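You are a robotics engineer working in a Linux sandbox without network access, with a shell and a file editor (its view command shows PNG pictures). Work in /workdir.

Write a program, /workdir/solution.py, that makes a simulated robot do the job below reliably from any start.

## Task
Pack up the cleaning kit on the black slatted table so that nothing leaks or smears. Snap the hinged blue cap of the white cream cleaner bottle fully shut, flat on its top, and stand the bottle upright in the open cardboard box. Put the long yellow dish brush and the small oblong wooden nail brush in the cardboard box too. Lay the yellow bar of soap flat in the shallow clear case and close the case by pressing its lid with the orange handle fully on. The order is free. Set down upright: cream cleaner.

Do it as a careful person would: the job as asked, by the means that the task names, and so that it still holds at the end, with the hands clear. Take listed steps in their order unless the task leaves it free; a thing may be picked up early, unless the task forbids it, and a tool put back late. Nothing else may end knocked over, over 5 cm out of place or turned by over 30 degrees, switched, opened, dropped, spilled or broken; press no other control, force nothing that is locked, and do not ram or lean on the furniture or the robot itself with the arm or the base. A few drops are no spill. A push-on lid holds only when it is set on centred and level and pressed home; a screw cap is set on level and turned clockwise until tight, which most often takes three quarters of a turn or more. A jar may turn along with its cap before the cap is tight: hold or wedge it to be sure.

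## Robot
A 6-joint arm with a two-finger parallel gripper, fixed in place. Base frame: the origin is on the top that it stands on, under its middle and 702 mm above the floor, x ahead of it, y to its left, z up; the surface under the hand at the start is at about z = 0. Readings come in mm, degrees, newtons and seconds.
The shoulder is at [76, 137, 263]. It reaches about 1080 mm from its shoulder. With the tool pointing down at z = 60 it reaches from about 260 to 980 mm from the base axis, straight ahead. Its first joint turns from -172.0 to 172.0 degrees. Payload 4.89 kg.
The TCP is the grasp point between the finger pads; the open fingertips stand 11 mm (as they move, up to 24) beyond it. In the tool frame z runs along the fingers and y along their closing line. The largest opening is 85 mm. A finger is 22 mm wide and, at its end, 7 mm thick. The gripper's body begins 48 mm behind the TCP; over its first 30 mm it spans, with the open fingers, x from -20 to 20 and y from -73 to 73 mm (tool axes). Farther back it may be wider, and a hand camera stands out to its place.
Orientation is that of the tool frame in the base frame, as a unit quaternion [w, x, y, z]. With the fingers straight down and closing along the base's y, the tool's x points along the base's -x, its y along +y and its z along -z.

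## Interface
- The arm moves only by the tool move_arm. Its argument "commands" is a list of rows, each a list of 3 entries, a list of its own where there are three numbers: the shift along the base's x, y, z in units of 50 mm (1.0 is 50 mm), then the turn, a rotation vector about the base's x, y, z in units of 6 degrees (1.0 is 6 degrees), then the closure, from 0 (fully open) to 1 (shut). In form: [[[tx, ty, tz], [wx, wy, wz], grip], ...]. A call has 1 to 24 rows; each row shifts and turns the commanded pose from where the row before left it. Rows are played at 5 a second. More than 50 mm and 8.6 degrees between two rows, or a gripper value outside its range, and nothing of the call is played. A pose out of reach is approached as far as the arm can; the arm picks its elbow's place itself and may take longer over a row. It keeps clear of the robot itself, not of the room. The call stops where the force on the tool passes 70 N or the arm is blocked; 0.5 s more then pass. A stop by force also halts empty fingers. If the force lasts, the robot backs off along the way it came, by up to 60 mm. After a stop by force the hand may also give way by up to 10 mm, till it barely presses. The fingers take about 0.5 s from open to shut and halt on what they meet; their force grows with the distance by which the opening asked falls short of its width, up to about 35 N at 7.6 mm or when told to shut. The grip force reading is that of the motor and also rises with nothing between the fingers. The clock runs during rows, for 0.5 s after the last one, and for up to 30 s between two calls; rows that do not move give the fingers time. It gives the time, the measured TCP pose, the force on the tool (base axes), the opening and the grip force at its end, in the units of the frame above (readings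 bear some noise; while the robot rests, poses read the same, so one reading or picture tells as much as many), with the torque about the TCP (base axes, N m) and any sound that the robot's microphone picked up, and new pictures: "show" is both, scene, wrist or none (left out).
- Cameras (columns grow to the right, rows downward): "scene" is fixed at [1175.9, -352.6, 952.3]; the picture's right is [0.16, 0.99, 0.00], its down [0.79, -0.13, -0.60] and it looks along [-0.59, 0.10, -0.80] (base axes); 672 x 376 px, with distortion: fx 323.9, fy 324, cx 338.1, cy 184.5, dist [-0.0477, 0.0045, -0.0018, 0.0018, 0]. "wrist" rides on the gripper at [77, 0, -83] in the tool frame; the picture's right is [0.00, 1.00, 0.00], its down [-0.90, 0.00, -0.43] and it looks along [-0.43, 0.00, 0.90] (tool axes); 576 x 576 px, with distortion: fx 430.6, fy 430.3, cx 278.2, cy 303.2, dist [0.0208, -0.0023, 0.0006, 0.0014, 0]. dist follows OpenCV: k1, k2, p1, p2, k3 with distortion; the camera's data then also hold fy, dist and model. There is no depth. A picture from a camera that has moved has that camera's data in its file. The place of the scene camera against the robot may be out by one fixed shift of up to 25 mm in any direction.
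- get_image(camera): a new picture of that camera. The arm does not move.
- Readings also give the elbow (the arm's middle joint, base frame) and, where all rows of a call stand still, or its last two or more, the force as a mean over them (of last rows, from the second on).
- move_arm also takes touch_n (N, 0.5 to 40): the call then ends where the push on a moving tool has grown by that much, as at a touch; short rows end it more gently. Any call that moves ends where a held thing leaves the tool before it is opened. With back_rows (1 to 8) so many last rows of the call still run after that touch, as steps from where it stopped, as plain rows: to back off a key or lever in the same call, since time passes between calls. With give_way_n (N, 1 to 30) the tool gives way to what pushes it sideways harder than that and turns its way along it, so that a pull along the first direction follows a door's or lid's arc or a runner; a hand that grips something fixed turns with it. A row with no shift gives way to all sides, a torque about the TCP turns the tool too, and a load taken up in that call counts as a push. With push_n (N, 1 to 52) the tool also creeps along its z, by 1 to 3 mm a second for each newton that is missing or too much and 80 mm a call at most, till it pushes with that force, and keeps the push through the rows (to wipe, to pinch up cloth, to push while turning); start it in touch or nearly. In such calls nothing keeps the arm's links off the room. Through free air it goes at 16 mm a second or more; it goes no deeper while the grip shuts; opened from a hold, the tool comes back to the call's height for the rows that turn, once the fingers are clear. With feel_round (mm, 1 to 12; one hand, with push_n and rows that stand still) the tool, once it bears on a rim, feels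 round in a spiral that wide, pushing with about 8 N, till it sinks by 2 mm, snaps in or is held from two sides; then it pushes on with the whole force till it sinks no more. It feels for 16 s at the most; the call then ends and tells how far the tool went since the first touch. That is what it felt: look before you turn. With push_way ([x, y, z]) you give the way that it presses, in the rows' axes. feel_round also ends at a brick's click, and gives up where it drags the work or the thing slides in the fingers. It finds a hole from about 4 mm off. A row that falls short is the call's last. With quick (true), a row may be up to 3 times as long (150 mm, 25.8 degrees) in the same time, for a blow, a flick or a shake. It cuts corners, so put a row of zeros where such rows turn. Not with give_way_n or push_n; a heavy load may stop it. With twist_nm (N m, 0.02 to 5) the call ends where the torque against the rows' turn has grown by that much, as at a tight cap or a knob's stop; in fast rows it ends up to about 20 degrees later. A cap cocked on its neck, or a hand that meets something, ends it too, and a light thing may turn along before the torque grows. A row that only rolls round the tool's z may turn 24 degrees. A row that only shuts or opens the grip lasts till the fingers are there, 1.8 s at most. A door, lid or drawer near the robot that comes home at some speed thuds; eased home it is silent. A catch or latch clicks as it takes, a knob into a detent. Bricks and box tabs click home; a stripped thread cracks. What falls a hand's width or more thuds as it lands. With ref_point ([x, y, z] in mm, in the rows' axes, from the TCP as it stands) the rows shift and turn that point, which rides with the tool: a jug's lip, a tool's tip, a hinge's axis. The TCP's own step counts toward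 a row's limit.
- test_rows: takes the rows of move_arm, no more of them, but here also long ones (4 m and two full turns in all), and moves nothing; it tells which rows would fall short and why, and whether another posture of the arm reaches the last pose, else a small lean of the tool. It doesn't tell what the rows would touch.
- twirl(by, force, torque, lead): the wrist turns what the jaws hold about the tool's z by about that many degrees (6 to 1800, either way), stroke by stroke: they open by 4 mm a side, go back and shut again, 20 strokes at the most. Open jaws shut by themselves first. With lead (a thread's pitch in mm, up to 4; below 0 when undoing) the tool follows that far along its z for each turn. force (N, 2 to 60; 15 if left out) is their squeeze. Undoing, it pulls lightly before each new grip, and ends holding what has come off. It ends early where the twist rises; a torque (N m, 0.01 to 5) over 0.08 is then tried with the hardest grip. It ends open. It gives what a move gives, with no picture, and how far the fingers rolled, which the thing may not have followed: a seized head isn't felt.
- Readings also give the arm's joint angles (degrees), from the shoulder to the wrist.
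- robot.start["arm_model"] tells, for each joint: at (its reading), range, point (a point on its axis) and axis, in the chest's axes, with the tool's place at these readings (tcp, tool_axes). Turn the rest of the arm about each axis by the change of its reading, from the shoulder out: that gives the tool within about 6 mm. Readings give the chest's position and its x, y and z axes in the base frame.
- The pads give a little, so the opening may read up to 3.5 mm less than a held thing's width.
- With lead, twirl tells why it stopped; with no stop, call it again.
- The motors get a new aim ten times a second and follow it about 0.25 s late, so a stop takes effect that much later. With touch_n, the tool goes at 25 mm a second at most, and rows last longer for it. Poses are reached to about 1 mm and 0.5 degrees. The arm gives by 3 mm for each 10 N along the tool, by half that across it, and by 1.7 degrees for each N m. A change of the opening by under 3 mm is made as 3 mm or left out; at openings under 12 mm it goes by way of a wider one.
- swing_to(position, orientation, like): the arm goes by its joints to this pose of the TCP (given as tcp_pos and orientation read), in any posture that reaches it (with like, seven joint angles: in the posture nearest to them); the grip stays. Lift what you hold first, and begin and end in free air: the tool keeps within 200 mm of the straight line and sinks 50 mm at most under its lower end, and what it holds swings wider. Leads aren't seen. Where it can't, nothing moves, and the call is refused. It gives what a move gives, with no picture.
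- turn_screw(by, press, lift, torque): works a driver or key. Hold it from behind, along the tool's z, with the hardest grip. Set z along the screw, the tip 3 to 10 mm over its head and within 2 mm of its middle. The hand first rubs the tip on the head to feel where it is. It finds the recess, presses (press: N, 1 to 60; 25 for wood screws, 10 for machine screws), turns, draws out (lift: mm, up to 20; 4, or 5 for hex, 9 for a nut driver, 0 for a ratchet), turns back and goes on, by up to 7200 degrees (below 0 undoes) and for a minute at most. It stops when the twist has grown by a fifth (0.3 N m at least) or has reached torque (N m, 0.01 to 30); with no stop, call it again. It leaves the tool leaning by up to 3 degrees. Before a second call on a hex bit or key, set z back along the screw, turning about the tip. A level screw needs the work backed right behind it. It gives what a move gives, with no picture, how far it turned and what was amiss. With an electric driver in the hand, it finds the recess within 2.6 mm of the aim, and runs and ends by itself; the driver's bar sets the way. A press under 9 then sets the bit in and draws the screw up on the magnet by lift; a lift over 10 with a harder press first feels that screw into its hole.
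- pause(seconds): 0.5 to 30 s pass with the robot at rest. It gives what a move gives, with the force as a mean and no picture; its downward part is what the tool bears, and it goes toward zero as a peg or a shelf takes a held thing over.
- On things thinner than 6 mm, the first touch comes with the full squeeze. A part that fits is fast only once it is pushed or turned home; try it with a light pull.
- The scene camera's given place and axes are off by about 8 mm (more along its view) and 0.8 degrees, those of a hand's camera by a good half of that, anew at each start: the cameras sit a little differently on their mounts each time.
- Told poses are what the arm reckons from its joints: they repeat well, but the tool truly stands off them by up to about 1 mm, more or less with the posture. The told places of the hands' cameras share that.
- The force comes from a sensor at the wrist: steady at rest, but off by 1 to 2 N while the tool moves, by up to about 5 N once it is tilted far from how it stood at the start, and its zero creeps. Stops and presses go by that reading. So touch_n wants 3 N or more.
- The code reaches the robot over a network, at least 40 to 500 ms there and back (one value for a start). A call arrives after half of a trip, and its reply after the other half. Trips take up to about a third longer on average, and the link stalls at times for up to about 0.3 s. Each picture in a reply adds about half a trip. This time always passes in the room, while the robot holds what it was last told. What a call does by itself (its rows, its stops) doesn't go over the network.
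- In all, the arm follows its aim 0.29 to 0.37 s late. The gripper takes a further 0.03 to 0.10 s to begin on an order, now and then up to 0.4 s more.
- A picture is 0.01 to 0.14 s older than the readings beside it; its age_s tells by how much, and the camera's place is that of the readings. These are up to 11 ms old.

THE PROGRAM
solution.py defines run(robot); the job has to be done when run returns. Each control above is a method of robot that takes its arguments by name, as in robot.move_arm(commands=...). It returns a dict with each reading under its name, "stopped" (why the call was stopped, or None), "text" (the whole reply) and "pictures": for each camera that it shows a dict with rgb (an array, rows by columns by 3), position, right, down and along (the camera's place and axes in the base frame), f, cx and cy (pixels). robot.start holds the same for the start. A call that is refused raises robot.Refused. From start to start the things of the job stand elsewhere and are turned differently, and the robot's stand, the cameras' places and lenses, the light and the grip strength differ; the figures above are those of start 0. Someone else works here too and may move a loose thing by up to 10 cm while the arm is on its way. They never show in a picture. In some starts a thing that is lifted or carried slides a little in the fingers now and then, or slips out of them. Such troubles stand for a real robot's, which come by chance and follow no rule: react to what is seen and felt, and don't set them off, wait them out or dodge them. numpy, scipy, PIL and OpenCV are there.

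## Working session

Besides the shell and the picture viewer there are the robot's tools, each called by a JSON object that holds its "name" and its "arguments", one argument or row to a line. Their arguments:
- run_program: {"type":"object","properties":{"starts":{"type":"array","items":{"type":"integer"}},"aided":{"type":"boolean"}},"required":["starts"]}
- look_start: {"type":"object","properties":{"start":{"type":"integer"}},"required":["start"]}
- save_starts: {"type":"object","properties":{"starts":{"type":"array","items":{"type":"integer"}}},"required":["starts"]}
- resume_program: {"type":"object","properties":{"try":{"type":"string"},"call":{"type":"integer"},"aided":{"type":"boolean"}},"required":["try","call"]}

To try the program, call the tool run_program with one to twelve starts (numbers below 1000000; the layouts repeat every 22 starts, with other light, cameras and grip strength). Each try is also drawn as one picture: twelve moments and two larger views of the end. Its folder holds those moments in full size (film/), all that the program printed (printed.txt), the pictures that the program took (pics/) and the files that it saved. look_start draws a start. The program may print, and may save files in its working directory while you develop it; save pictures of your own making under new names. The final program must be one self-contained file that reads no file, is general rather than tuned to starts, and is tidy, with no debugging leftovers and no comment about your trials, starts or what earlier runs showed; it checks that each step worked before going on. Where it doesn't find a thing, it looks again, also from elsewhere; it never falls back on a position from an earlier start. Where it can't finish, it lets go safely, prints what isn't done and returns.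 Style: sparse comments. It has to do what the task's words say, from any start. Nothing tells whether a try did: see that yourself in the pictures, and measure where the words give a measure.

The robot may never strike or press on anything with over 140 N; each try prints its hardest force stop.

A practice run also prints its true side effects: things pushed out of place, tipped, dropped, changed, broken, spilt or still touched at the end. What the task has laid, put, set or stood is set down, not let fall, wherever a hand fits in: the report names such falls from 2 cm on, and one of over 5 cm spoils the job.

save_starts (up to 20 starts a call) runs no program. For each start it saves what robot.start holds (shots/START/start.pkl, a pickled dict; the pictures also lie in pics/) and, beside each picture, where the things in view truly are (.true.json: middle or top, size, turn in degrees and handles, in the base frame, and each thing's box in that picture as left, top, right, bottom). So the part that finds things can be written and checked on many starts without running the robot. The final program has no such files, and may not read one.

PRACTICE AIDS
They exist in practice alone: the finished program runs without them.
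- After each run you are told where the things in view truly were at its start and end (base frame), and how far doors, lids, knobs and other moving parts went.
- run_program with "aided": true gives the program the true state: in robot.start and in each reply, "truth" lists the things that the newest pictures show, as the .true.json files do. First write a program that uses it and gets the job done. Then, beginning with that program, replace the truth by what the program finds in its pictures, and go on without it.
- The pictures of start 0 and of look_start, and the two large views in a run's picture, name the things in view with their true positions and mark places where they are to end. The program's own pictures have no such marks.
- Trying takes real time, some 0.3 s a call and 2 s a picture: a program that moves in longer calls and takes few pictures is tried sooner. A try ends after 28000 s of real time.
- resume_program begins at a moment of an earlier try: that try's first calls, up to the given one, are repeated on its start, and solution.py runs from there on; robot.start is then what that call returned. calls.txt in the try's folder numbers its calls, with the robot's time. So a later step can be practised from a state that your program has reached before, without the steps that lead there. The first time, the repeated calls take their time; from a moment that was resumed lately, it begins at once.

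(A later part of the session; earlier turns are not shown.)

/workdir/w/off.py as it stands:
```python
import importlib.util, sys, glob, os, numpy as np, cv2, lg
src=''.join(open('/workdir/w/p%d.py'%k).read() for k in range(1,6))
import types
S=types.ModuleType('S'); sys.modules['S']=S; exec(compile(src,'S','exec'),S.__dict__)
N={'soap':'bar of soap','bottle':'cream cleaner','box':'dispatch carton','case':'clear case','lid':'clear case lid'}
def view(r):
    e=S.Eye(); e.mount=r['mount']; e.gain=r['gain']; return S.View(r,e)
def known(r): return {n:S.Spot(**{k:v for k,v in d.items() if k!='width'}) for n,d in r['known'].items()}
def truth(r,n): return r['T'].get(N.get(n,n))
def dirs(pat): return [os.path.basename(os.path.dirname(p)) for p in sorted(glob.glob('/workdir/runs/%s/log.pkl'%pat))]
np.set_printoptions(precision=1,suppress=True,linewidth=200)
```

View /workdir/start0/pics/000_scene.png

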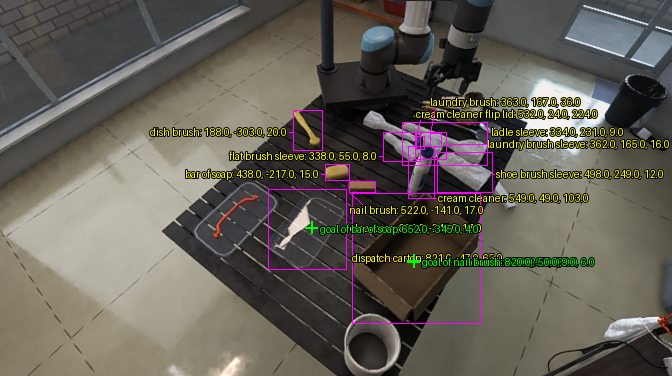

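```bash
cd /workdir/runs; ls; cat 016_start5/dev.txt | cut -c1-220; cat 016_start5/printed.txt; ls 016_start5
```

```text
003_start0
004_start0
005_start0
006_start0
007_start0
008_start0
009_start0
010_start0
011_start17
012_start1
012_start13
013_start11
013_start14
013_start17
013_start18
013_start19
013_start2
013_start3
013_start5
013_start8
013_start9
014_start0
015_start0
016_start1
016_start2
016_start3
016_start4
016_start5
016_start6
016_start7
016_start8
017_start4
018_start4
019_start2
#12 t42 take_stock [ 2.7 -3.9 -1.1 -0.2  0.2  0.3] box(767.0 6.1 0.0 y-33.6 p0.0 r0.0 sw0 s0.91) bottle(438.3 -61.2 0.0 y214.3 p0.0 r0.0 sw109 s0.96) lid(568.3 -580.0 14.0 y315.5 p0.0 r-4.0 sw0 s0.87) soap(464.6 -297.8 0
#14 t50 search box (767.4 6.3 0.0 y-33.6 p0.0 r0.0 sw0 s0.98) T[765.0, 9.0, 65.0] y146.0 t0
#16 t57 search dish brush (245.5 -386.6 0.0 y179.6 p0.0 r0.0 sw0 s0.86) T[245.0, -386.0, 20.0] y180.0 t0
#19 t67 confirm dish brush d=[0.5 0.3] dyaw -0.1 s0.98
#21 t72 confirm dish brush d=[2.2 0.4] dyaw -0.1 s0.98
#25 t80 pick dish brush open 24.4 pose [ 280.4 -387.3   27.2   -0.3   -0.1   -0.2] hold [-34.9   0.5  27.2]
#27 t88 target_moved True held (795.2 29.9 169.2 y141.6 p-0.1 r-13.7 sw0 s0.00) T[792.0, 26.0, 185.0] y141.0 t15
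#28 t92 search box None T[765.0, 9.0, 65.0] y146.0 t0
#29 t95 search box None T[765.0, 9.0, 65.0] y146.0 t0
#41 t149 search box (767.0 7.0 0.0 y146.1 p0.0 r0.0 sw0 s0.99) T[765.0, 9.0, 65.0] y146.0 t0
#43 t156 target_moved True held (796.6 31.3 167.5 y140.7 p0.0 r-13.8 sw0 s0.00) T[801.0, 24.0, 171.0] y136.0 t24
#44 t160 search box None T[765.0, 9.0, 65.0] y146.0 t0
#45 t164 search box (766.8 5.9 0.0 y146.4 p0.0 r0.0 sw0 s0.98) T[765.0, 9.0, 65.0] y146.0 t0
#46 t166 search box (767.2 6.7 0.0 y146.6 p0.0 r0.0 sw0 s0.98) T[765.0, 9.0, 65.0] y146.0 t0
#47 t172 target_moved True held (795.9 31.1 168.1 y141.3 p0.2 r-14.0 sw0 s0.00) T[803.0, 22.0, 168.0] y136.0 t29
#48 t176 search box None T[765.0, 9.0, 65.0] y146.0 t0
#49 t179 search box None T[765.0, 9.0, 65.0] y146.0 t0
#61 t233 search box (767.3 6.7 0.0 y146.1 p0.0 r0.0 sw0 s0.99) T[765.0, 9.0, 65.0] y146.0 t0
  !! #61 bring [] the box does not stay in its place
#65 t248 lower 4.7
#68 t252 let_go dish brush (245.8 -386.6 4.6 y179.6 p0.0 r0.0 sw0 s0.00) T[258.0, -387.0, 20.0] y180.0 t0
#72 t263 search box (766.0 6.1 0.0 y146.1 p0.0 r0.0 sw0 s0.99) T[765.0, 9.0, 65.0] y146.0 t0
#74 t269 search dish brush (258.8 -387.7 0.0 y179.6 p0.0 r0.0 sw0 s0.85) T[258.0, -387.0, 20.0] y180.0 t0
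#76 t276 confirm dish brush d=[-0.2 -0.3] dyaw -0.2 s0.98
#81 t285 confirm dish brush d=[ 2.4 -0.5] dyaw -0.1 s0.98
#85 t292 pick dish brush open 24.0 pose [ 293.3 -387.7   27.2   -0.3    0.     0.2] hold [-34.5  -0.3  27.2]
#87 t301 target_moved True held (777.5 41.3 167.6 y-29.0 p-0.1 r14.1 sw0 s0.00) T[773.0, 40.0, 179.0] y-27.0 t15
#88 t304 search box None T[765.0, 9.0, 65.0] y146.0 t0
#89 t307 search box None T[765.0, 9.0, 65.0] y146.0 t0
#102 t366 search box (767.1 7.1 0.0 y146.2 p0.0 r0.0 sw0 s0.99) T[765.0, 9.0, 65.0] y146.0 t0
#105 t380 target_moved True held (776.5 44.0 167.9 y-28.6 p-0.0 r14.1 sw0 s0.00) T[763.0, 51.0, 169.0] y-23.0 t27
#106 t384 search box None T[765.0, 9.0, 65.0] y146.0 t0
#107 t386 search box None T[765.0, 9.0, 65.0] y146.0 t0
#120 t445 search box (767.1 6.6 0.0 y146.1 p0.0 r0.0 sw0 s0.99) T[765.0, 9.0, 65.0] y146.0 t0
#123 t460 target_moved True held (780.7 39.3 167.7 y-29.0 p0.3 r13.9 sw0 s0.00) T[758.0, 52.0, 167.0] y-21.0 t34
#124 t464 search box None T[765.0, 9.0, 65.0] y146.0 t0
#125 t466 search box None T[765.0, 9.0, 65.0] y146.0 t0
#137 t521 search box (767.1 6.8 0.0 y146.2 p0.0 r0.0 sw0 s0.98) T[765.0, 9.0, 65.0] y146.0 t0
  !! #137 bring [] the box does not stay in its place
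#141 t535 lower 15.0
#144 t540 let_go dish brush (258.3 -388.3 14.9 y-179.9 p0.0 r0.0 sw0 s0.00) T[300.0, -387.0, 20.0] y-180.0 t0
#148 t550 search box (765.7 6.2 0.0 y146.2 p0.0 r0.0 sw0 s0.98) T[765.0, 9.0, 65.0] y146.0 t0
#150 t557 search dish brush (290.8 -388.3 0.0 y180.0 p0.0 r0.0 sw0 s0.71) T[300.0, -387.0, 20.0] y-180.0 t0
#151 t558 search dish brush (300.8 -388.1 0.0 y-179.9 p0.0 r0.0 sw0 s0.88) T[300.0, -387.0, 20.0] y-180.0 t0
#153 t566 confirm dish brush d=[0.  0.1] dyaw -0.2 s0.98
#156 t572 confirm dish brush d=[ 2.4 -0. ] dyaw -0.2 s0.98
      #160 [] stopped in row 7: the held thing left the tool; the commanded pose is now the measured one [ 335.5 -387.3   82.3] open 0.0
  !! #160 pick ['dish brush'] stopped in row 7: the held thing left the tool; the commanded pose is now the measured one
#164 t590 search box (766.1 6.0 0.0 y146.1 p0.0 r0.0 sw0 s0.98) T[765.0, 9.0, 65.0] y146.0 t0
#166 t594 search nail brush (582.2 -249.1 0.0 y72.8 p0.0 r0.0 sw0 s0.97) T[582.0, -248.0, 17.0] y73.0 t0
#169 t603 confirm nail brush d=[-0.2 -0.5] dyaw -0.3 s0.99
#174 t612 confirm nail brush d=[-0.5 -0.7] dyaw -0.2 s0.98
#178 t619 pick nail brush open 35.6 pose [ 582.6 -248.7   27.9   72.9    0.1   -0.2] hold [ 0.5 -0.3 27.9]
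      #179 ['heard: thud'] stopped in row 20: the held thing left the tool; the commanded pose is now the measured one [799.9  -1.4 192.9] open 0.0
  !! #179 bring [] stopped in row 20: the held thing left the tool; the commanded pose is now the measured one
#183 t631 search box (766.4 5.4 0.0 y-33.7 p0.0 r0.0 sw0 s0.98) T[765.0, 9.0, 65.0] y146.0 t0
#185 t636 search nail brush None T[800.0, 3.0, 23.0] y101.0 t0
#186 t638 search nail brush None T[800.0, 3.0, 23.0] y101.0 t0
  !! #207 pick ['nail brush'] the nail brush was not found
#211 t717 search box (765.6 5.7 0.0 y146.1 p0.0 r0.0 sw0 s0.96) T[765.0, 9.0, 65.0] y146.0 t0
#213 t721 search nail brush None T[800.0, 3.0, 23.0] y101.0 t0
#214 t725 search nail brush None T[800.0, 3.0, 23.0] y101.0 t0
  !! #235 pick ['nail brush'] the nail brush was not found
#239 t803 search bottle (438.1 -60.8 0.0 y213.2 p0.0 r0.0 sw109 s0.98) T[438.0, -60.0, 103.0] y-56.0 t0
#241 t809 confirm bottle d=[-0.3 -0.4] dyaw -0.5 s0.95
#243 t814 confirm bottle d=[-0.4  0.1] dyaw -1.3 s0.86
      #252 ['heard: click'] None [434.1 -63.1 239.3] open 0.0
#255 t836 press (True, np.float64(2.3000000000000114)) z 239.6
#258 t842 search bottle (437.4 -60.6 0.0 y34.5 p0.0 r0.0 sw0 s0.90) T[438.0, -60.0, 103.0] y-56.0 t0
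#260 t846 search box (766.1 6.1 0.0 y146.1 p0.0 r0.0 sw0 s0.98) T[765.0, 9.0, 65.0] y146.0 t0
#262 t850 search bottle (437.4 -60.7 0.0 y33.1 p0.0 r0.0 sw0 s0.90) T[438.0, -60.0, 103.0] y-56.0 t0
#264 t856 confirm bottle d=[ 0.3 -0.7] dyaw 1.4 s0.94
#269 t865 confirm bottle d=[ 0.3 -0.8] dyaw 1.7 s0.91
      #273 [] stopped in row 6: the held thing left the tool; the commanded pose is now the measured one [437.8 -60.7 259. ] open 0.0
  !! #273 pick ['bottle'] stopped in row 6: the held thing left the tool; the commanded pose is now the measured one
#277 t880 search box (766.2 5.1 0.0 y-33.9 p0.0 r0.0 sw0 s0.96) T[765.0, 9.0, 65.0] y146.0 t0
#279 t885 search bottle (438.1 -60.9 0.0 y33.8 p0.0 r0.0 sw0 s0.89) T[437.0, -60.0, 103.0] y-56.0 t0
#281 t889 confirm bottle d=[-0.1  0.1] dyaw 1.8 s0.94
#286 t898 confirm bottle d=[-0.2  0. ] dyaw 1.4 s0.91
#290 t905 pick bottle open 39.6 pose [437.7 -60.5 209.1  33.9   0.3   0.2] hold [ -0.1   0.5 209.1]
#291 t910 target_moved False held (763.6 -22.0 166.0 y26.1 p-0.0 r-0.3 sw0 s0.00) T[763.0, -21.0, 268.0] y-64.0 t0
#291 t910 bring [762.5 -21.1 215.1  26.3   0.3   0.2]
#294 t920 lower 0.4
#297 t925 let_go bottle (762.4 -20.9 6.4 y26.1 p0.0 r0.0 sw0 s0.00) T[762.0, -19.0, 109.0] y-64.0 t0
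#299 t931 search case (710.4 -375.4 0.0 y64.3 p0.0 r0.0 sw0 s0.97) T[710.0, -374.0, 17.0] y64.0 t0
#301 t935 search soap (465.2 -297.5 0.0 y49.9 p0.0 r0.0 sw0 s0.96) T[465.0, -296.0, 15.0] y-130.0 t0
#303 t940 confirm soap d=[0.2 0. ] dyaw 0.6 s0.99
#307 t948 confirm soap d=[-0.1  0. ] dyaw 0.9 s0.97
#311 t956 pick soap open 53.6 pose [ 464.8 -297.5   27.8   49.5    0.1    0. ] hold [-0.2  0.3 27.8]
#312 t959 target_moved False held (710.0 -375.0 63.7 y34.2 p0.1 r0.0 sw0 s0.00) T[710.0, -374.0, 79.0] y-146.0 t2
#312 t959 bring [ 710.1 -375.3   31.8   34.     0.1    0. ]
#314 t965 lower 0.1
#317 t969 let_go soap (709.8 -375.2 4.1 y34.3 p0.0 r0.0 sw0 s0.00) T[710.0, -375.0, 19.0] y-146.0 t0
#319 t1000 search case (710.3 -375.4 0.0 y64.1 p0.0 r0.0 sw0 s0.96) T[710.0, -374.0, 17.0] y64.0 t0
#321 t1004 search lid (567.2 -579.8 14.0 y-45.1 p0.0 r-4.0 sw0 s0.94) T[565.0, -580.0, 7.0] y-45.0 t4 piv[567.0, -579.0, 14.0] h-0.0
#323 t1011 confirm lid d=[0.4 0.5] dyaw 0.2 s0.96
#325 t1016 confirm lid d=[0.3 0.3] dyaw 0.2 s0.95
#330 t1025 pick lid open 10.0 pose [ 550.1 -597.1   36.   -44.9   -0.    -3.7] hold [  0.2 -25.8  20.3]
#331 t1029 target_moved False held (710.2 -375.8 103.6 y-115.7 p0.1 r-0.2 sw0 s0.00) T[708.0, -374.0, 96.0] y-116.0 t1 piv[710.0, -375.0, 103.0] h0.1
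#331 t1029 bring [ 687.  -364.4   63.3 -115.7   -0.1    0.3]
      #344 ['heard: snap'] None [ 687.3 -364.5   61.4] open 10.0
#347 t1054 press (True, np.float64(2.0)) z 61.9
#350 t1059 let_go lid (710.2 -375.4 41.7 y-115.7 p0.0 r0.0 sw0 s0.00) T[708.0, -374.0, 35.0] y-116.0 t0 piv[710.0, -375.0, 42.0] h0.4 soap (709.8 -375.2 4.0 y34.3 p0.0 r0.0 sw0 s0.00) T[710.0, -375.0, 19.0] y-146.0 t0
cpu 66 pictures 174
dish brush: the box does not stay in its place
dish brush: the box does not stay in its place
dish brush: stopped in row 7: the held thing left the tool; the commanded pose is now the measured one
nail brush: stopped in row 20: the held thing left the tool; the commanded pose is now the measured one
nail brush: the nail brush was not found
nail brush: the nail brush was not found
bottle: stopped in row 6: the held thing left the tool; the commanded pose is now the measured one
calls.txt
dev.txt
film
film.png
log.pkl
pics
printed.txt
solution.py
```

```bash
cd /workdir/runs; cat 016_start2/dev.txt | cut -c1-220; cat 016_start2/printed.txt
```

```text
#11 t40 take_stock [-0.2  4.8  2.8  0.   0.4  0.2] box(784.5 -39.6 0.0 y-46.5 p0.0 r0.0 sw0 s0.90) bottle(476.7 25.4 0.0 y104.3 p0.0 r0.0 sw69 s0.61) lid(567.9 -577.9 14.0 y315.3 p0.0 r-4.0 sw0 s0.88) soap(477.1 -266.2 0
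#13 t49 search box (783.5 -40.3 0.0 y-46.3 p0.0 r0.0 sw0 s0.98) T[783.0, -37.0, 65.0] y134.0 t0
#15 t56 search dish brush (188.5 -276.0 0.0 y-82.5 p0.0 r0.0 sw0 s0.90) T[189.0, -276.0, 20.0] y-82.0 t0
#17 t61 confirm dish brush d=[ 0.5 -0.2] dyaw -0.0 s0.98
#22 t70 confirm dish brush d=[ 0.  -0.3] dyaw -0.0 s0.98
#26 t78 pick dish brush open 24.3 pose [ 184.1 -242.7   29.2  -82.3   10.1   -0.3] hold [-33.6  -0.   29.2]
#28 t86 target_moved False held (802.7 -7.9 168.6 y-36.5 p-0.1 r14.2 sw0 s0.00) T[801.0, -11.0, 186.0] y-36.0 t14
#28 t86 bring [771.4   5.9  37.1 -33.7   9.7  13.9]
#31 t97 lower -1.4
      moved dish brush [800.0, -11.0, 28.0] -> [804.0, -7.0, 26.0] -37.0 -36.0 tcp [771.8   6.3  35.7]
#34 t103 let_go dish brush (802.9 -7.9 7.3 y-36.4 p0.0 r0.0 sw0 s0.00) T[803.0, -7.0, 26.0] y-36.0 t0
#36 t109 search box (783.4 -40.6 0.0 y133.4 p0.0 r0.0 sw0 s0.97) T[783.0, -37.0, 65.0] y134.0 t0
#38 t115 search nail brush (378.7 -526.0 0.0 y-133.2 p0.0 r0.0 sw0 s0.96) T[378.0, -526.0, 17.0] y47.0 t0
#40 t122 confirm nail brush d=[ 2.2 -0.5] dyaw -0.3 s0.98
#45 t132 confirm nail brush d=[ 3.  -0.4] dyaw -0.0 s0.85
#49 t140 pick nail brush open 36.1 pose [ 368.1 -537.8   31.  -133.1  -20.2    0.4] hold [15.9  0.3 31. ]
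      moved dish brush [803.0, -7.0, 26.0] -> [825.0, 27.0, 26.0] -36.0 -36.0 tcp [ 738.6 -138.6  191.2]
      moved dispatch carton [783.0, -37.0, 65.0] -> [805.0, -2.0, 65.0] 134.0 134.0 tcp [ 738.6 -138.6  191.2]
      moved dish brush [825.0, 27.0, 26.0] -> [859.0, 64.0, 26.0] -36.0 -25.0 tcp [ 810.1 -119.2  196.3]
      moved dispatch carton [805.0, -2.0, 65.0] -> [845.0, 31.0, 65.0] 134.0 146.0 tcp [ 810.1 -119.2  196.3]
#51 t148 target_moved True held (810.1 -103.3 165.3 y-91.3 p0.1 r-0.0 sw0 s0.00) T[810.0, -116.0, 148.0] y89.0 t57
#52 t152 search box (846.3 27.4 0.0 y145.6 p0.0 r0.0 sw0 s0.96) T[845.0, 31.0, 65.0] y146.0 t0
#53 t154 search box (846.3 28.6 0.0 y-34.4 p0.0 r0.0 sw0 s0.86) T[845.0, 31.0, 65.0] y146.0 t0
#55 t162 target_moved False held (853.7 37.7 165.7 y-4.7 p-0.5 r-0.2 sw0 s0.00) T[867.0, 37.0, 148.0] y176.0 t57
#55 t162 bring [868.9  37.6  37.   -4.4 -20.2   0.4]
      moved dish brush [858.0, 63.0, 26.0] -> [861.0, 68.0, 26.0] -25.0 -26.0 tcp [869.8  37.  101.8]
#56 t167 lower 64.8
      moved dish brush [860.0, 67.0, 26.0] -> [532.0, -387.0, 26.0] -26.0 -90.0 tcp [ 508.4 -483.5  139.5]
      moved dispatch carton [845.0, 31.0, 65.0] -> [587.0, -403.0, 65.0] 146.0 79.0 tcp [ 508.4 -483.5  139.5]
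      moved bar of soap [477.0, -266.0, 15.0] -> [471.0, -266.0, 15.0] 131.0 126.0 tcp [ 508.4 -483.5  139.5]
      moved clear case [714.0, -324.0, 17.0] -> [375.0, -467.0, 17.0] -29.0 -108.0 tcp [ 508.4 -483.5  139.5]
      #58 ['heard: thud, thud'] None [ 508.4 -483.5  139.5] open 36.1
      moved dish brush [532.0, -387.0, 26.0] -> [454.0, -448.0, 35.0] -90.0 -118.0 tcp [ 370.6 -537.9  131.4]
      moved dispatch carton [587.0, -403.0, 65.0] -> [495.0, -485.0, 65.0] 79.0 51.0 tcp [ 370.6 -537.9  131.4]
      moved clear case [375.0, -467.0, 17.0] -> [303.0, -442.0, 17.0] -108.0 -129.0 tcp [ 370.6 -537.9  131.4]
#60 t180 lower 100.2
      moved dish brush [453.0, -448.0, 34.0] -> [450.0, -441.0, 26.0] -118.0 -120.0 tcp [ 368.1 -538.   130. ]
      moved dispatch carton [494.0, -486.0, 65.0] -> [489.0, -484.0, 65.0] 50.0 49.0 tcp [ 368.1 -538.   130. ]
      moved nail brush [376.0, -534.0, 81.0] -> [371.0, -527.0, 81.0] 43.0 47.0 tcp [ 368.1 -538.   130. ]
      moved clear case [302.0, -441.0, 17.0] -> [297.0, -435.0, 17.0] -129.0 -132.0 tcp [ 368.1 -538.   130. ]
#63 t186 let_go nail brush (380.0 -526.4 100.3 y-133.5 p0.0 r0.0 sw0 s0.00) T[371.0, -527.0, 81.0] y47.0 t43
#67 t197 search box None T[489.0, -484.0, 65.0] y49.0 t0
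#68 t199 search box None T[489.0, -484.0, 65.0] y49.0 t0
#80 t245 search box (487.4 -482.9 0.0 y-131.6 p0.0 r0.0 sw0 s0.89) T[489.0, -484.0, 65.0] y49.0 t0
#82 t249 search nail brush None T[371.0, -527.0, 81.0] y47.0 t43
#83 t252 search nail brush None T[371.0, -527.0, 81.0] y47.0 t43
  !! #103 pick ['nail brush'] the nail brush was not found
#107 t328 search box (487.4 -482.8 0.0 y-131.4 p0.0 r0.0 sw0 s0.90) T[489.0, -484.0, 65.0] y49.0 t0
#109 t332 search nail brush None T[371.0, -527.0, 81.0] y47.0 t43
#110 t336 search nail brush None T[371.0, -527.0, 81.0] y47.0 t43
  !! #131 pick ['nail brush'] the nail brush was not found
#135 t418 search bottle (473.4 27.2 0.0 y131.6 p0.0 r0.0 sw110 s0.97) T[473.0, 26.0, 103.0] y-138.0 t0
#137 t422 confirm bottle d=[-0.3 -0.1] dyaw 1.1 s0.97
#139 t428 confirm bottle d=[0.  0.1] dyaw 2.9 s0.94
      #145 ['heard: click'] None [470.3  29.9 238.9] open 0.0
#148 t447 press (True, np.float64(2.4000000000000057)) z 238.6
#151 t453 search bottle (473.3 27.3 0.0 y131.2 p0.0 r0.0 sw0 s0.90) T[473.0, 26.0, 103.0] y-138.0 t0
#153 t459 search box (487.3 -482.8 0.0 y-131.6 p0.0 r0.0 sw0 s0.90) T[489.0, -484.0, 65.0] y49.0 t0
#155 t465 search bottle (473.4 27.5 0.0 y131.1 p0.0 r0.0 sw0 s0.90) T[473.0, 26.0, 103.0] y-138.0 t0
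#157 t471 confirm bottle d=[0.4 1. ] dyaw 2.7 s0.93
#162 t481 confirm bottle d=[0.2 1.1] dyaw 1.1 s0.89
#166 t489 pick bottle open 39.5 pose [473.8  26.9 209.9 131.    0.3  -0.1] hold [ -0.7   0.1 209.9]
#167 t494 target_moved False held (518.9 -382.2 165.0 y108.4 p-0.3 r0.1 sw0 s0.00) T[520.0, -383.0, 268.0] y-161.0 t0
#167 t494 bring [ 519.7 -383.8  215.9  108.3    0.3   -0.1]
      moved nail brush [371.0, -527.0, 81.0] -> [367.0, -505.0, 24.0] 47.0 48.0 tcp [ 520.1 -384.   234.4]
#169 t503 lower 18.5
#173 t519 lower 0.5
#176 t525 let_go bottle (473.2 27.4 0.5 y130.8 p0.0 r0.0 sw0 s0.00) T[474.0, 28.0, 103.0] y-135.0 t0
#180 t533 search box (486.4 -482.8 0.0 y-131.8 p0.0 r0.0 sw0 s0.90) T[488.0, -484.0, 65.0] y48.0 t0
#182 t539 search bottle (473.2 28.4 0.5 y133.4 p0.0 r0.0 sw0 s0.89) T[474.0, 28.0, 103.0] y-135.0 t0
#184 t544 confirm bottle d=[0.1 0.3] dyaw 2.8 s0.93
#188 t552 confirm bottle d=[0.2 0.5] dyaw 0.1 s0.89
#192 t560 pick bottle open 39.5 pose [473.4  28.  209.  133.3  -0.4   0. ] hold [ -0.5   0.2 208.5]
      #193 [] stopped in row 5: the held thing left the tool; the commanded pose is now the measured one [473.7  28.4 332.9] open 0.0
  !! #193 bring [] stopped in row 5: the held thing left the tool; the commanded pose is now the measured one
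      moved cream cleaner [386.0, -74.0, 48.0] -> [384.0, -79.0, 39.0] 160.0 139.0 tcp [473.7  28.4 332.6]
#197 t570 search box (486.2 -483.0 0.0 y-131.7 p0.0 r0.0 sw0 s0.89) T[488.0, -484.0, 65.0] y48.0 t0
#199 t576 search bottle None T[384.0, -79.0, 39.0] y139.0 t90
#200 t579 search bottle None T[384.0, -79.0, 39.0] y139.0 t90
  !! #221 pick ['bottle'] the bottle was not found
#225 t664 search case None T[297.0, -435.0, 17.0] y-132.0 t0
#226 t668 search case None T[297.0, -435.0, 17.0] y-132.0 t0
#251 t755 search case None T[297.0, -435.0, 17.0] y-132.0 t0
#252 t759 search case None T[297.0, -435.0, 17.0] y-132.0 t0
#277 t846 search case None T[297.0, -435.0, 17.0] y-132.0 t0
#278 t850 search case None T[297.0, -435.0, 17.0] y-132.0 t0
#303 t961 search case None T[297.0, -435.0, 17.0] y-132.0 t0
#304 t965 search case None T[297.0, -435.0, 17.0] y-132.0 t0
#328 t1053 search case None T[297.0, -435.0, 17.0] y-132.0 t0
#329 t1057 search case None T[297.0, -435.0, 17.0] y-132.0 t0
#354 t1150 search case None T[297.0, -435.0, 17.0] y-132.0 t0
#355 t1154 search case None T[297.0, -435.0, 17.0] y-132.0 t0
cpu 112 pictures 229
nail brush: the nail brush came to bear 65 mm too high
nail brush: the nail brush was not found
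nail brush: the nail brush was not found
bottle: the bottle came to bear 18 mm too high
bottle: stopped in row 5: the held thing left the tool; the commanded pose is now the measured one
bottle: the bottle was not found
soap: the case was not found
soap: the case was not found
soap: the case was not found
lid: the case was not found
lid: the case was not found
lid: the case was not found
```

```bash
cd /workdir/w; for f in t2.py t3.py t4.py data.py; do echo "--- $f"; cat $f; done; cat ../runs/016_start4/dev.txt | cut -c1-230 | tail -42; ls ../runs/016_start4/pics | head -5; head -30 ../runs/016_start4/calls.txt
```

```text
--- t2.py
from off import *
ims=[]
for d in dirs('01[56]_*'):
    n=0
    for r in lg.load(d):
        K=known(r); t=truth(r,'nail brush')
        if 'box' in K and t and not r['held']:
            b=K['box']; v=view(r)
            if (abs(b.local(t['centre'])[:2])<[150,90]).all() and S.apart(v.at,b.point)<120 and v.at[2]>440 and n<2:
                x,y=np.meshgrid(np.arange(-160,160,1.),np.arange(-100,100,1.)); g=b.placed(np.dstack([x,y,0*x+30]))
                im=cv2.remap(v.rgb,v.project(g).astype(np.float32),None,cv2.INTER_LINEAR)
                ims.append(im); n+=1
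                print(d,r['call'],v.at[2])
while len(ims)%4: ims.append(0*ims[0])
cv2.imwrite('sheet.png',cv2.resize(np.vstack([np.hstack(ims[k:k+4]) for k in range(0,len(ims),4)])[...,::-1],None,fx=1.2,fy=1.2))
--- t3.py
from off import *
ims=[]
for d in dirs('01[56]_*'):
    if d.endswith('2'): continue
    n=0
    for r in lg.load(d):
        K=known(r)
        if r['held'] in ('dish brush','nail brush','bottle') and S.apart(r['tcp_pos'],K['box'].point)<130 and K[r['held']].z<180 and n<5:
            v=view(r); n+=1
            hid=[p for n_,s in K.items() if n_!='box' for p in S.solids_of(n_,s)]
            now=S.fit_shape('box',[v],[K['box']],hid,x=6,y=6)
            print(d,r['call'],r['held'],K['box'].local(now.point)[:2],'%.2f %.2f'%(now.score,S.agreement('box',[v],K['box'],hid)))
            if now.score<0.5 or S.apart(now.point,K['box'].point)>7:
                im=np.clip(v.rgb*1.6,0,255).astype(np.uint8); im[...,1]=np.where(v.mask('brown')>0,160,im[...,1]); im[...,2]=np.where(v.silhouette(hid)>0,255,im[...,2])
                cv2.drawContours(im,cv2.findContours(v.silhouette(S.parts_of('box',K['box'])),0,2)[0],-1,(255,0,0),2); ims.append(im)
lg.sheet(ims[::2][:8],'sheet.png',4,380)
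--- t4.py
from off import *
import time
for d in dirs('01[56]_*'):
    for r in lg.load(d):
        K=known(r); n=r['held']
        if n=='lid':
            v=view(r); w,x,y,z=r['orientation']; ax=S.Rotation.from_quat([x,y,z,w]).as_matrix(); tool=S.Spot.of(np.array(r['tcp_pos']),ax); t0=time.time()
            s=K[n]; bar=s.placed([0,-S.BAR,0]); fr=S.Spot.of(bar,s.axes)
            off=tool.local(bar)[1]; dy=S.wrap(tool.yaw-s.yaw,180)
            s=s.nudged(fr,yaw=dy)
            g=[s.nudged(fr,roll=-a) for a in (0,15,30,45)]
            now=S.fit_shape('lid',[v],g,frame=fr,x=3,y=1,z=2,pitch=2,roll=6); h=r['T']['case handle']
            shift=tool.axes[:,1]*tool.local(now.placed([0,-S.BAR,0]))[1]
            print(d[4:],r['call'],'fit',K[n].local(now.point),K[n].local(now.point-shift),'true',K[n].local(h['pivot']),'pitch %.1f roll %.1f s%.2f'%(now.pitch-K[n].pitch,now.roll-K[n].roll,now.score),'h',h['now'],'t',truth(r,n)['tilt'],'off %.1f dy %.1f'%(off,dy))
--- data.py
import pickle,glob,cv2,numpy as np
def runs(): return sorted(glob.glob('/workdir/runs/012_*')+glob.glob('/workdir/runs/013_*'),key=lambda s:int(s.split('start')[-1]))
def load(d):
    L=pickle.load(open(d+'/log.pkl','rb'))
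    for r in L:
        c=r['pictures']['wrist']; c['rgb']=cv2.imdecode(c['rgb'],1)
    return L
#155 t577 confirm bottle d=[-0.3  0.9] dyaw -0.9 s0.94
#157 t583 confirm bottle d=[-0.8  1.2] dyaw -0.2 s0.93
      #165 ['heard: click'] None [516.5  33.5 237.9] open 0.0
#168 t607 press (True, np.float64(2.3999999999999773)) z 238.3
#171 t615 search bottle (519.4 29.8 0.0 y138.3 p0.0 r0.0 sw0 s0.91) T[520.0, 30.0, 103.0] y-132.0 t0
#173 t620 search box (822.5 -84.8 0.0 y126.0 p0.0 r0.0 sw0 s0.95) T[823.0, -89.0, 65.0] y-54.0 t0
#175 t626 search bottle (519.7 29.8 0.0 y140.0 p0.0 r0.0 sw0 s0.90) T[520.0, 30.0, 103.0] y-132.0 t0
#178 t638 confirm bottle d=[1.6 0.4] dyaw -0.1 s0.94
#183 t649 confirm bottle d=[0.6 0.4] dyaw 7.3 s0.89
#187 t658 pick bottle open 39.6 pose [519.4  29.9 209.9 140.    0.2  -0.3] hold [  0.3   0.1 209.9]
#188 t664 target_moved False held (861.5 -189.2 166.3 y126.0 p-0.1 r0.0 sw0 s0.00) T[862.0, -189.0, 269.0] y-146.0 t0
#188 t664 bring [ 861.5 -189.5  215.9  126.     0.2   -0.3]
#191 t676 lower 0.1
      moved cream cleaner [861.0, -189.0, 109.0] -> [855.0, -194.0, 109.0] -149.0 -147.0 tcp [ 860.7 -189.6  216.3]
#194 t682 let_go bottle (861.3 -188.8 6.1 y126.0 p0.0 r0.0 sw0 s0.00) T[854.0, -194.0, 109.0] y-147.0 t0 nail brush (808.2 -115.6 6.0 y81.1 p0.0 r0.0 sw0 s0.00) T[809.0, -116.0, 23.0] y-99.0 t0
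#196 t689 search case (647.4 -303.7 0.0 y158.1 p0.0 r0.0 sw0 s0.73) T[649.0, -305.0, 17.0] y158.0 t0
#198 t694 search soap (330.7 -263.3 0.0 y-135.7 p0.0 r0.0 sw0 s0.98) T[331.0, -264.0, 15.0] y44.0 t0
#201 t706 confirm soap d=[2.6 0.9] dyaw 0.4 s0.96
#205 t715 confirm soap d=[4.5 1.3] dyaw -0.4 s0.86
#209 t725 pick soap open 53.6 pose [ 330.8 -263.4   28.  -135.5    0.1    0. ] hold [ 0.   0.1 28. ]
#210 t730 target_moved False held (647.5 -303.5 64.0 y-171.9 p0.1 r0.1 sw0 s0.00) T[648.0, -304.0, 79.0] y8.0 t3
#210 t730 bring [ 647.4 -303.9   32.  -171.7    0.1    0. ]
#212 t736 lower -0.2
#215 t742 let_go soap (647.7 -303.9 3.8 y-171.9 p0.0 r0.0 sw0 s0.00) T[648.0, -304.0, 19.0] y8.0 t0
#217 t758 search case (647.6 -303.9 0.0 y158.1 p0.0 r0.0 sw0 s0.93) T[649.0, -305.0, 17.0] y158.0 t0
#219 t764 search lid (566.4 -578.1 14.0 y315.1 p0.0 r-4.0 sw0 s0.96) T[565.0, -580.0, 7.0] y-45.0 t4 piv[567.0, -579.0, 14.0] h-0.0
#222 t774 confirm lid d=[0.4 0.1] dyaw 0.0 s0.96
#224 t780 confirm lid d=[ 0.1 -0.1] dyaw -0.1 s0.96
      #229 [] stopped in row 6: the held thing left the tool; the commanded pose is now the measured one [ 549.  -594.7   88.7] open 0.0
  !! #229 pick ['lid'] stopped in row 6: the held thing left the tool; the commanded pose is now the measured one
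#233 t802 search case (648.0 -304.6 0.0 y158.1 p0.0 r0.0 sw0 s0.96) T[649.0, -305.0, 17.0] y158.0 t0
#235 t807 search lid (563.0 -581.1 14.0 y315.0 p0.0 r-4.0 sw0 s0.92) T[561.0, -584.0, 7.0] y-45.0 t4 piv[563.0, -582.0, 14.0] h20.3
#237 t814 confirm lid d=[0.6 1.1] dyaw 0.9 s0.92
#240 t822 confirm lid d=[0.2 0.8] dyaw 0.9 s0.84
#245 t833 pick lid open 9.6 pose [ 545.1 -598.8   34.8  -45.     0.1   -3.9] hold [ -0.2 -26.5  19. ]
#246 t837 target_moved False held (648.2 -304.5 102.8 y-21.7 p-0.2 r-0.1 sw0 s0.00) T[647.0, -311.0, 92.0] y-22.0 t4 piv[648.0, -309.0, 99.0] h25.8
#246 t837 bring [ 638.  -329.2   62.   -21.9    0.1    0.1]
#271 t881 press (False, np.float64(2.1999999999999957)) z 61.7
#274 t888 let_go lid (648.2 -304.8 42.8 y-21.9 p0.0 r0.0 sw0 s0.00) T[647.0, -310.0, 34.0] y-22.0 t0 piv[647.0, -308.0, 42.0] h19.7 soap (647.7 -303.9 4.0 y-171.9 p0.0 r0.0 sw0 s0.00) T[649.0, -304.0, 19.0] y8.0 t0
#278 t898 search case None T[649.0, -305.0, 17.0] y158.0 t0
#279 t903 search case None T[649.0, -305.0, 17.0] y158.0 t0
cpu 50 pictures 125
000_scene.json
000_scene.png
000_wrist.json
000_wrist.png
002_wrist.json
1 1.3 s move_arm
2 6.8 s move_arm
3 10.9 s move_arm
4 17.2 s move_arm
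5 19.1 s move_arm
6 22.4 s move_arm
7 26.5 s move_arm
8 30.2 s move_arm
9 34.3 s move_arm
10 39.4 s move_arm
11 44.6 s move_arm
12 47.4 s move_arm
13 53.5 s move_arm
14 57.2 s move_arm
15 59.0 s move_arm
16 64.3 s move_arm
17 67.9 s move_arm
18 73.7 s move_arm
19 78.5 s move_arm
20 80.1 s move_arm
21 81.6 s move_arm
22 83.2 s move_arm
23 84.5 s move_arm
24 86.5 s move_arm
25 90.3 s move_arm
26 92.1 s move_arm
27 97.2 s move_arm
28 99.0 s move_arm
29 104.3 s move_arm
30 106.9 s move_arm
```

```bash
cd /workdir/w; grep -n "heard" ../runs/015_start0/dev.txt | head; cat ../runs/018_start4/solution.py | tail -40; cat ../runs/018_start4/printed.txt | head -30; cat ../runs/019_start2/printed.txt | head -30
```

```text
31:      #88 ['heard: click'] None [553.1  52.8 238.6] open 0.0
60:      #165 ['heard: snap'] None [ 635.1 -366.3   60.4] open 9.9
import numpy as np
def run(robot):
    def show(r,tag):
        t={x['name']:x for x in r.get('truth') or []}
        b=t.get('cream cleaner',{}); f=t.get('cream cleaner flip lid',{})
        print(tag, r['tcp_pos'], r['opening'], r['grasp_force'], r['wrist_force'], r['ft_torque'], b.get('centre'), b.get('yaw'), b.get('tilt'), f.get('now'))
    show(robot.start,'start')
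    z=[0,0,0]
    for w in (53.6,):
        g=float(np.interp(w,[0,17.2,25.6,37.9,60.1,85.3],[1,0.8,0.7,0.55,0.3,0]))
        show(robot.move_arm(commands=[[z,z,g]]*2),w)
    show(robot.move_arm(commands=[[z,z,g]]*5,show='wrist'),'end')
start [861.0, -189.0, 215.8] 39.6 38.7 [0.6, 0.6, -3.9] [-0.03, -0.06, 0.02] [861.0, -189.0, 109.0] -149.0 0 0.0
53.6 [860.9, -189.6, 216.5] 54.0 0.6 [-0.5, -0.6, 1.9] [-0.02, 0.08, -0.02] [855.0, -194.0, 109.0] -147.0 1 -0.0
end [860.9, -189.6, 216.3] 54.0 1.2 [-0.5, -0.3, 1.8] [-0.06, 0.07, 0.0] [855.0, -194.0, 109.0] -147.0 1 -0.0
start 560.0 [473.2, 28.5, 269.1] 39.5 39.5 [-0.3, 0.3, -7.3] [473.0, 28.0, 163.0] 0 0.0 None
rest 561.3 [473.3, 28.5, 269.0] 39.5 39.0 [-0.2, 0.1, -7.3] [473.0, 28.0, 163.0] 0 0.0 None
rest 562.6 [473.3, 28.5, 269.0] 39.5 39.5 [-0.2, 0.1, -7.2] [473.0, 28.0, 163.0] 0 0.0 None
rest 563.9 [473.3, 28.5, 268.9] 39.5 40.1 [-0.2, 0.2, -7.5] [473.0, 28.0, 163.0] 0 0.0 None
up 565.3 [473.8, 28.3, 289.0] 0.0 32.6 [0.0, 0.6, 0.4] [475.0, 27.0, 103.0] 0 -0.0 stopped in row 2: the held thing left the tool; the commanded pose is now the measured one
```

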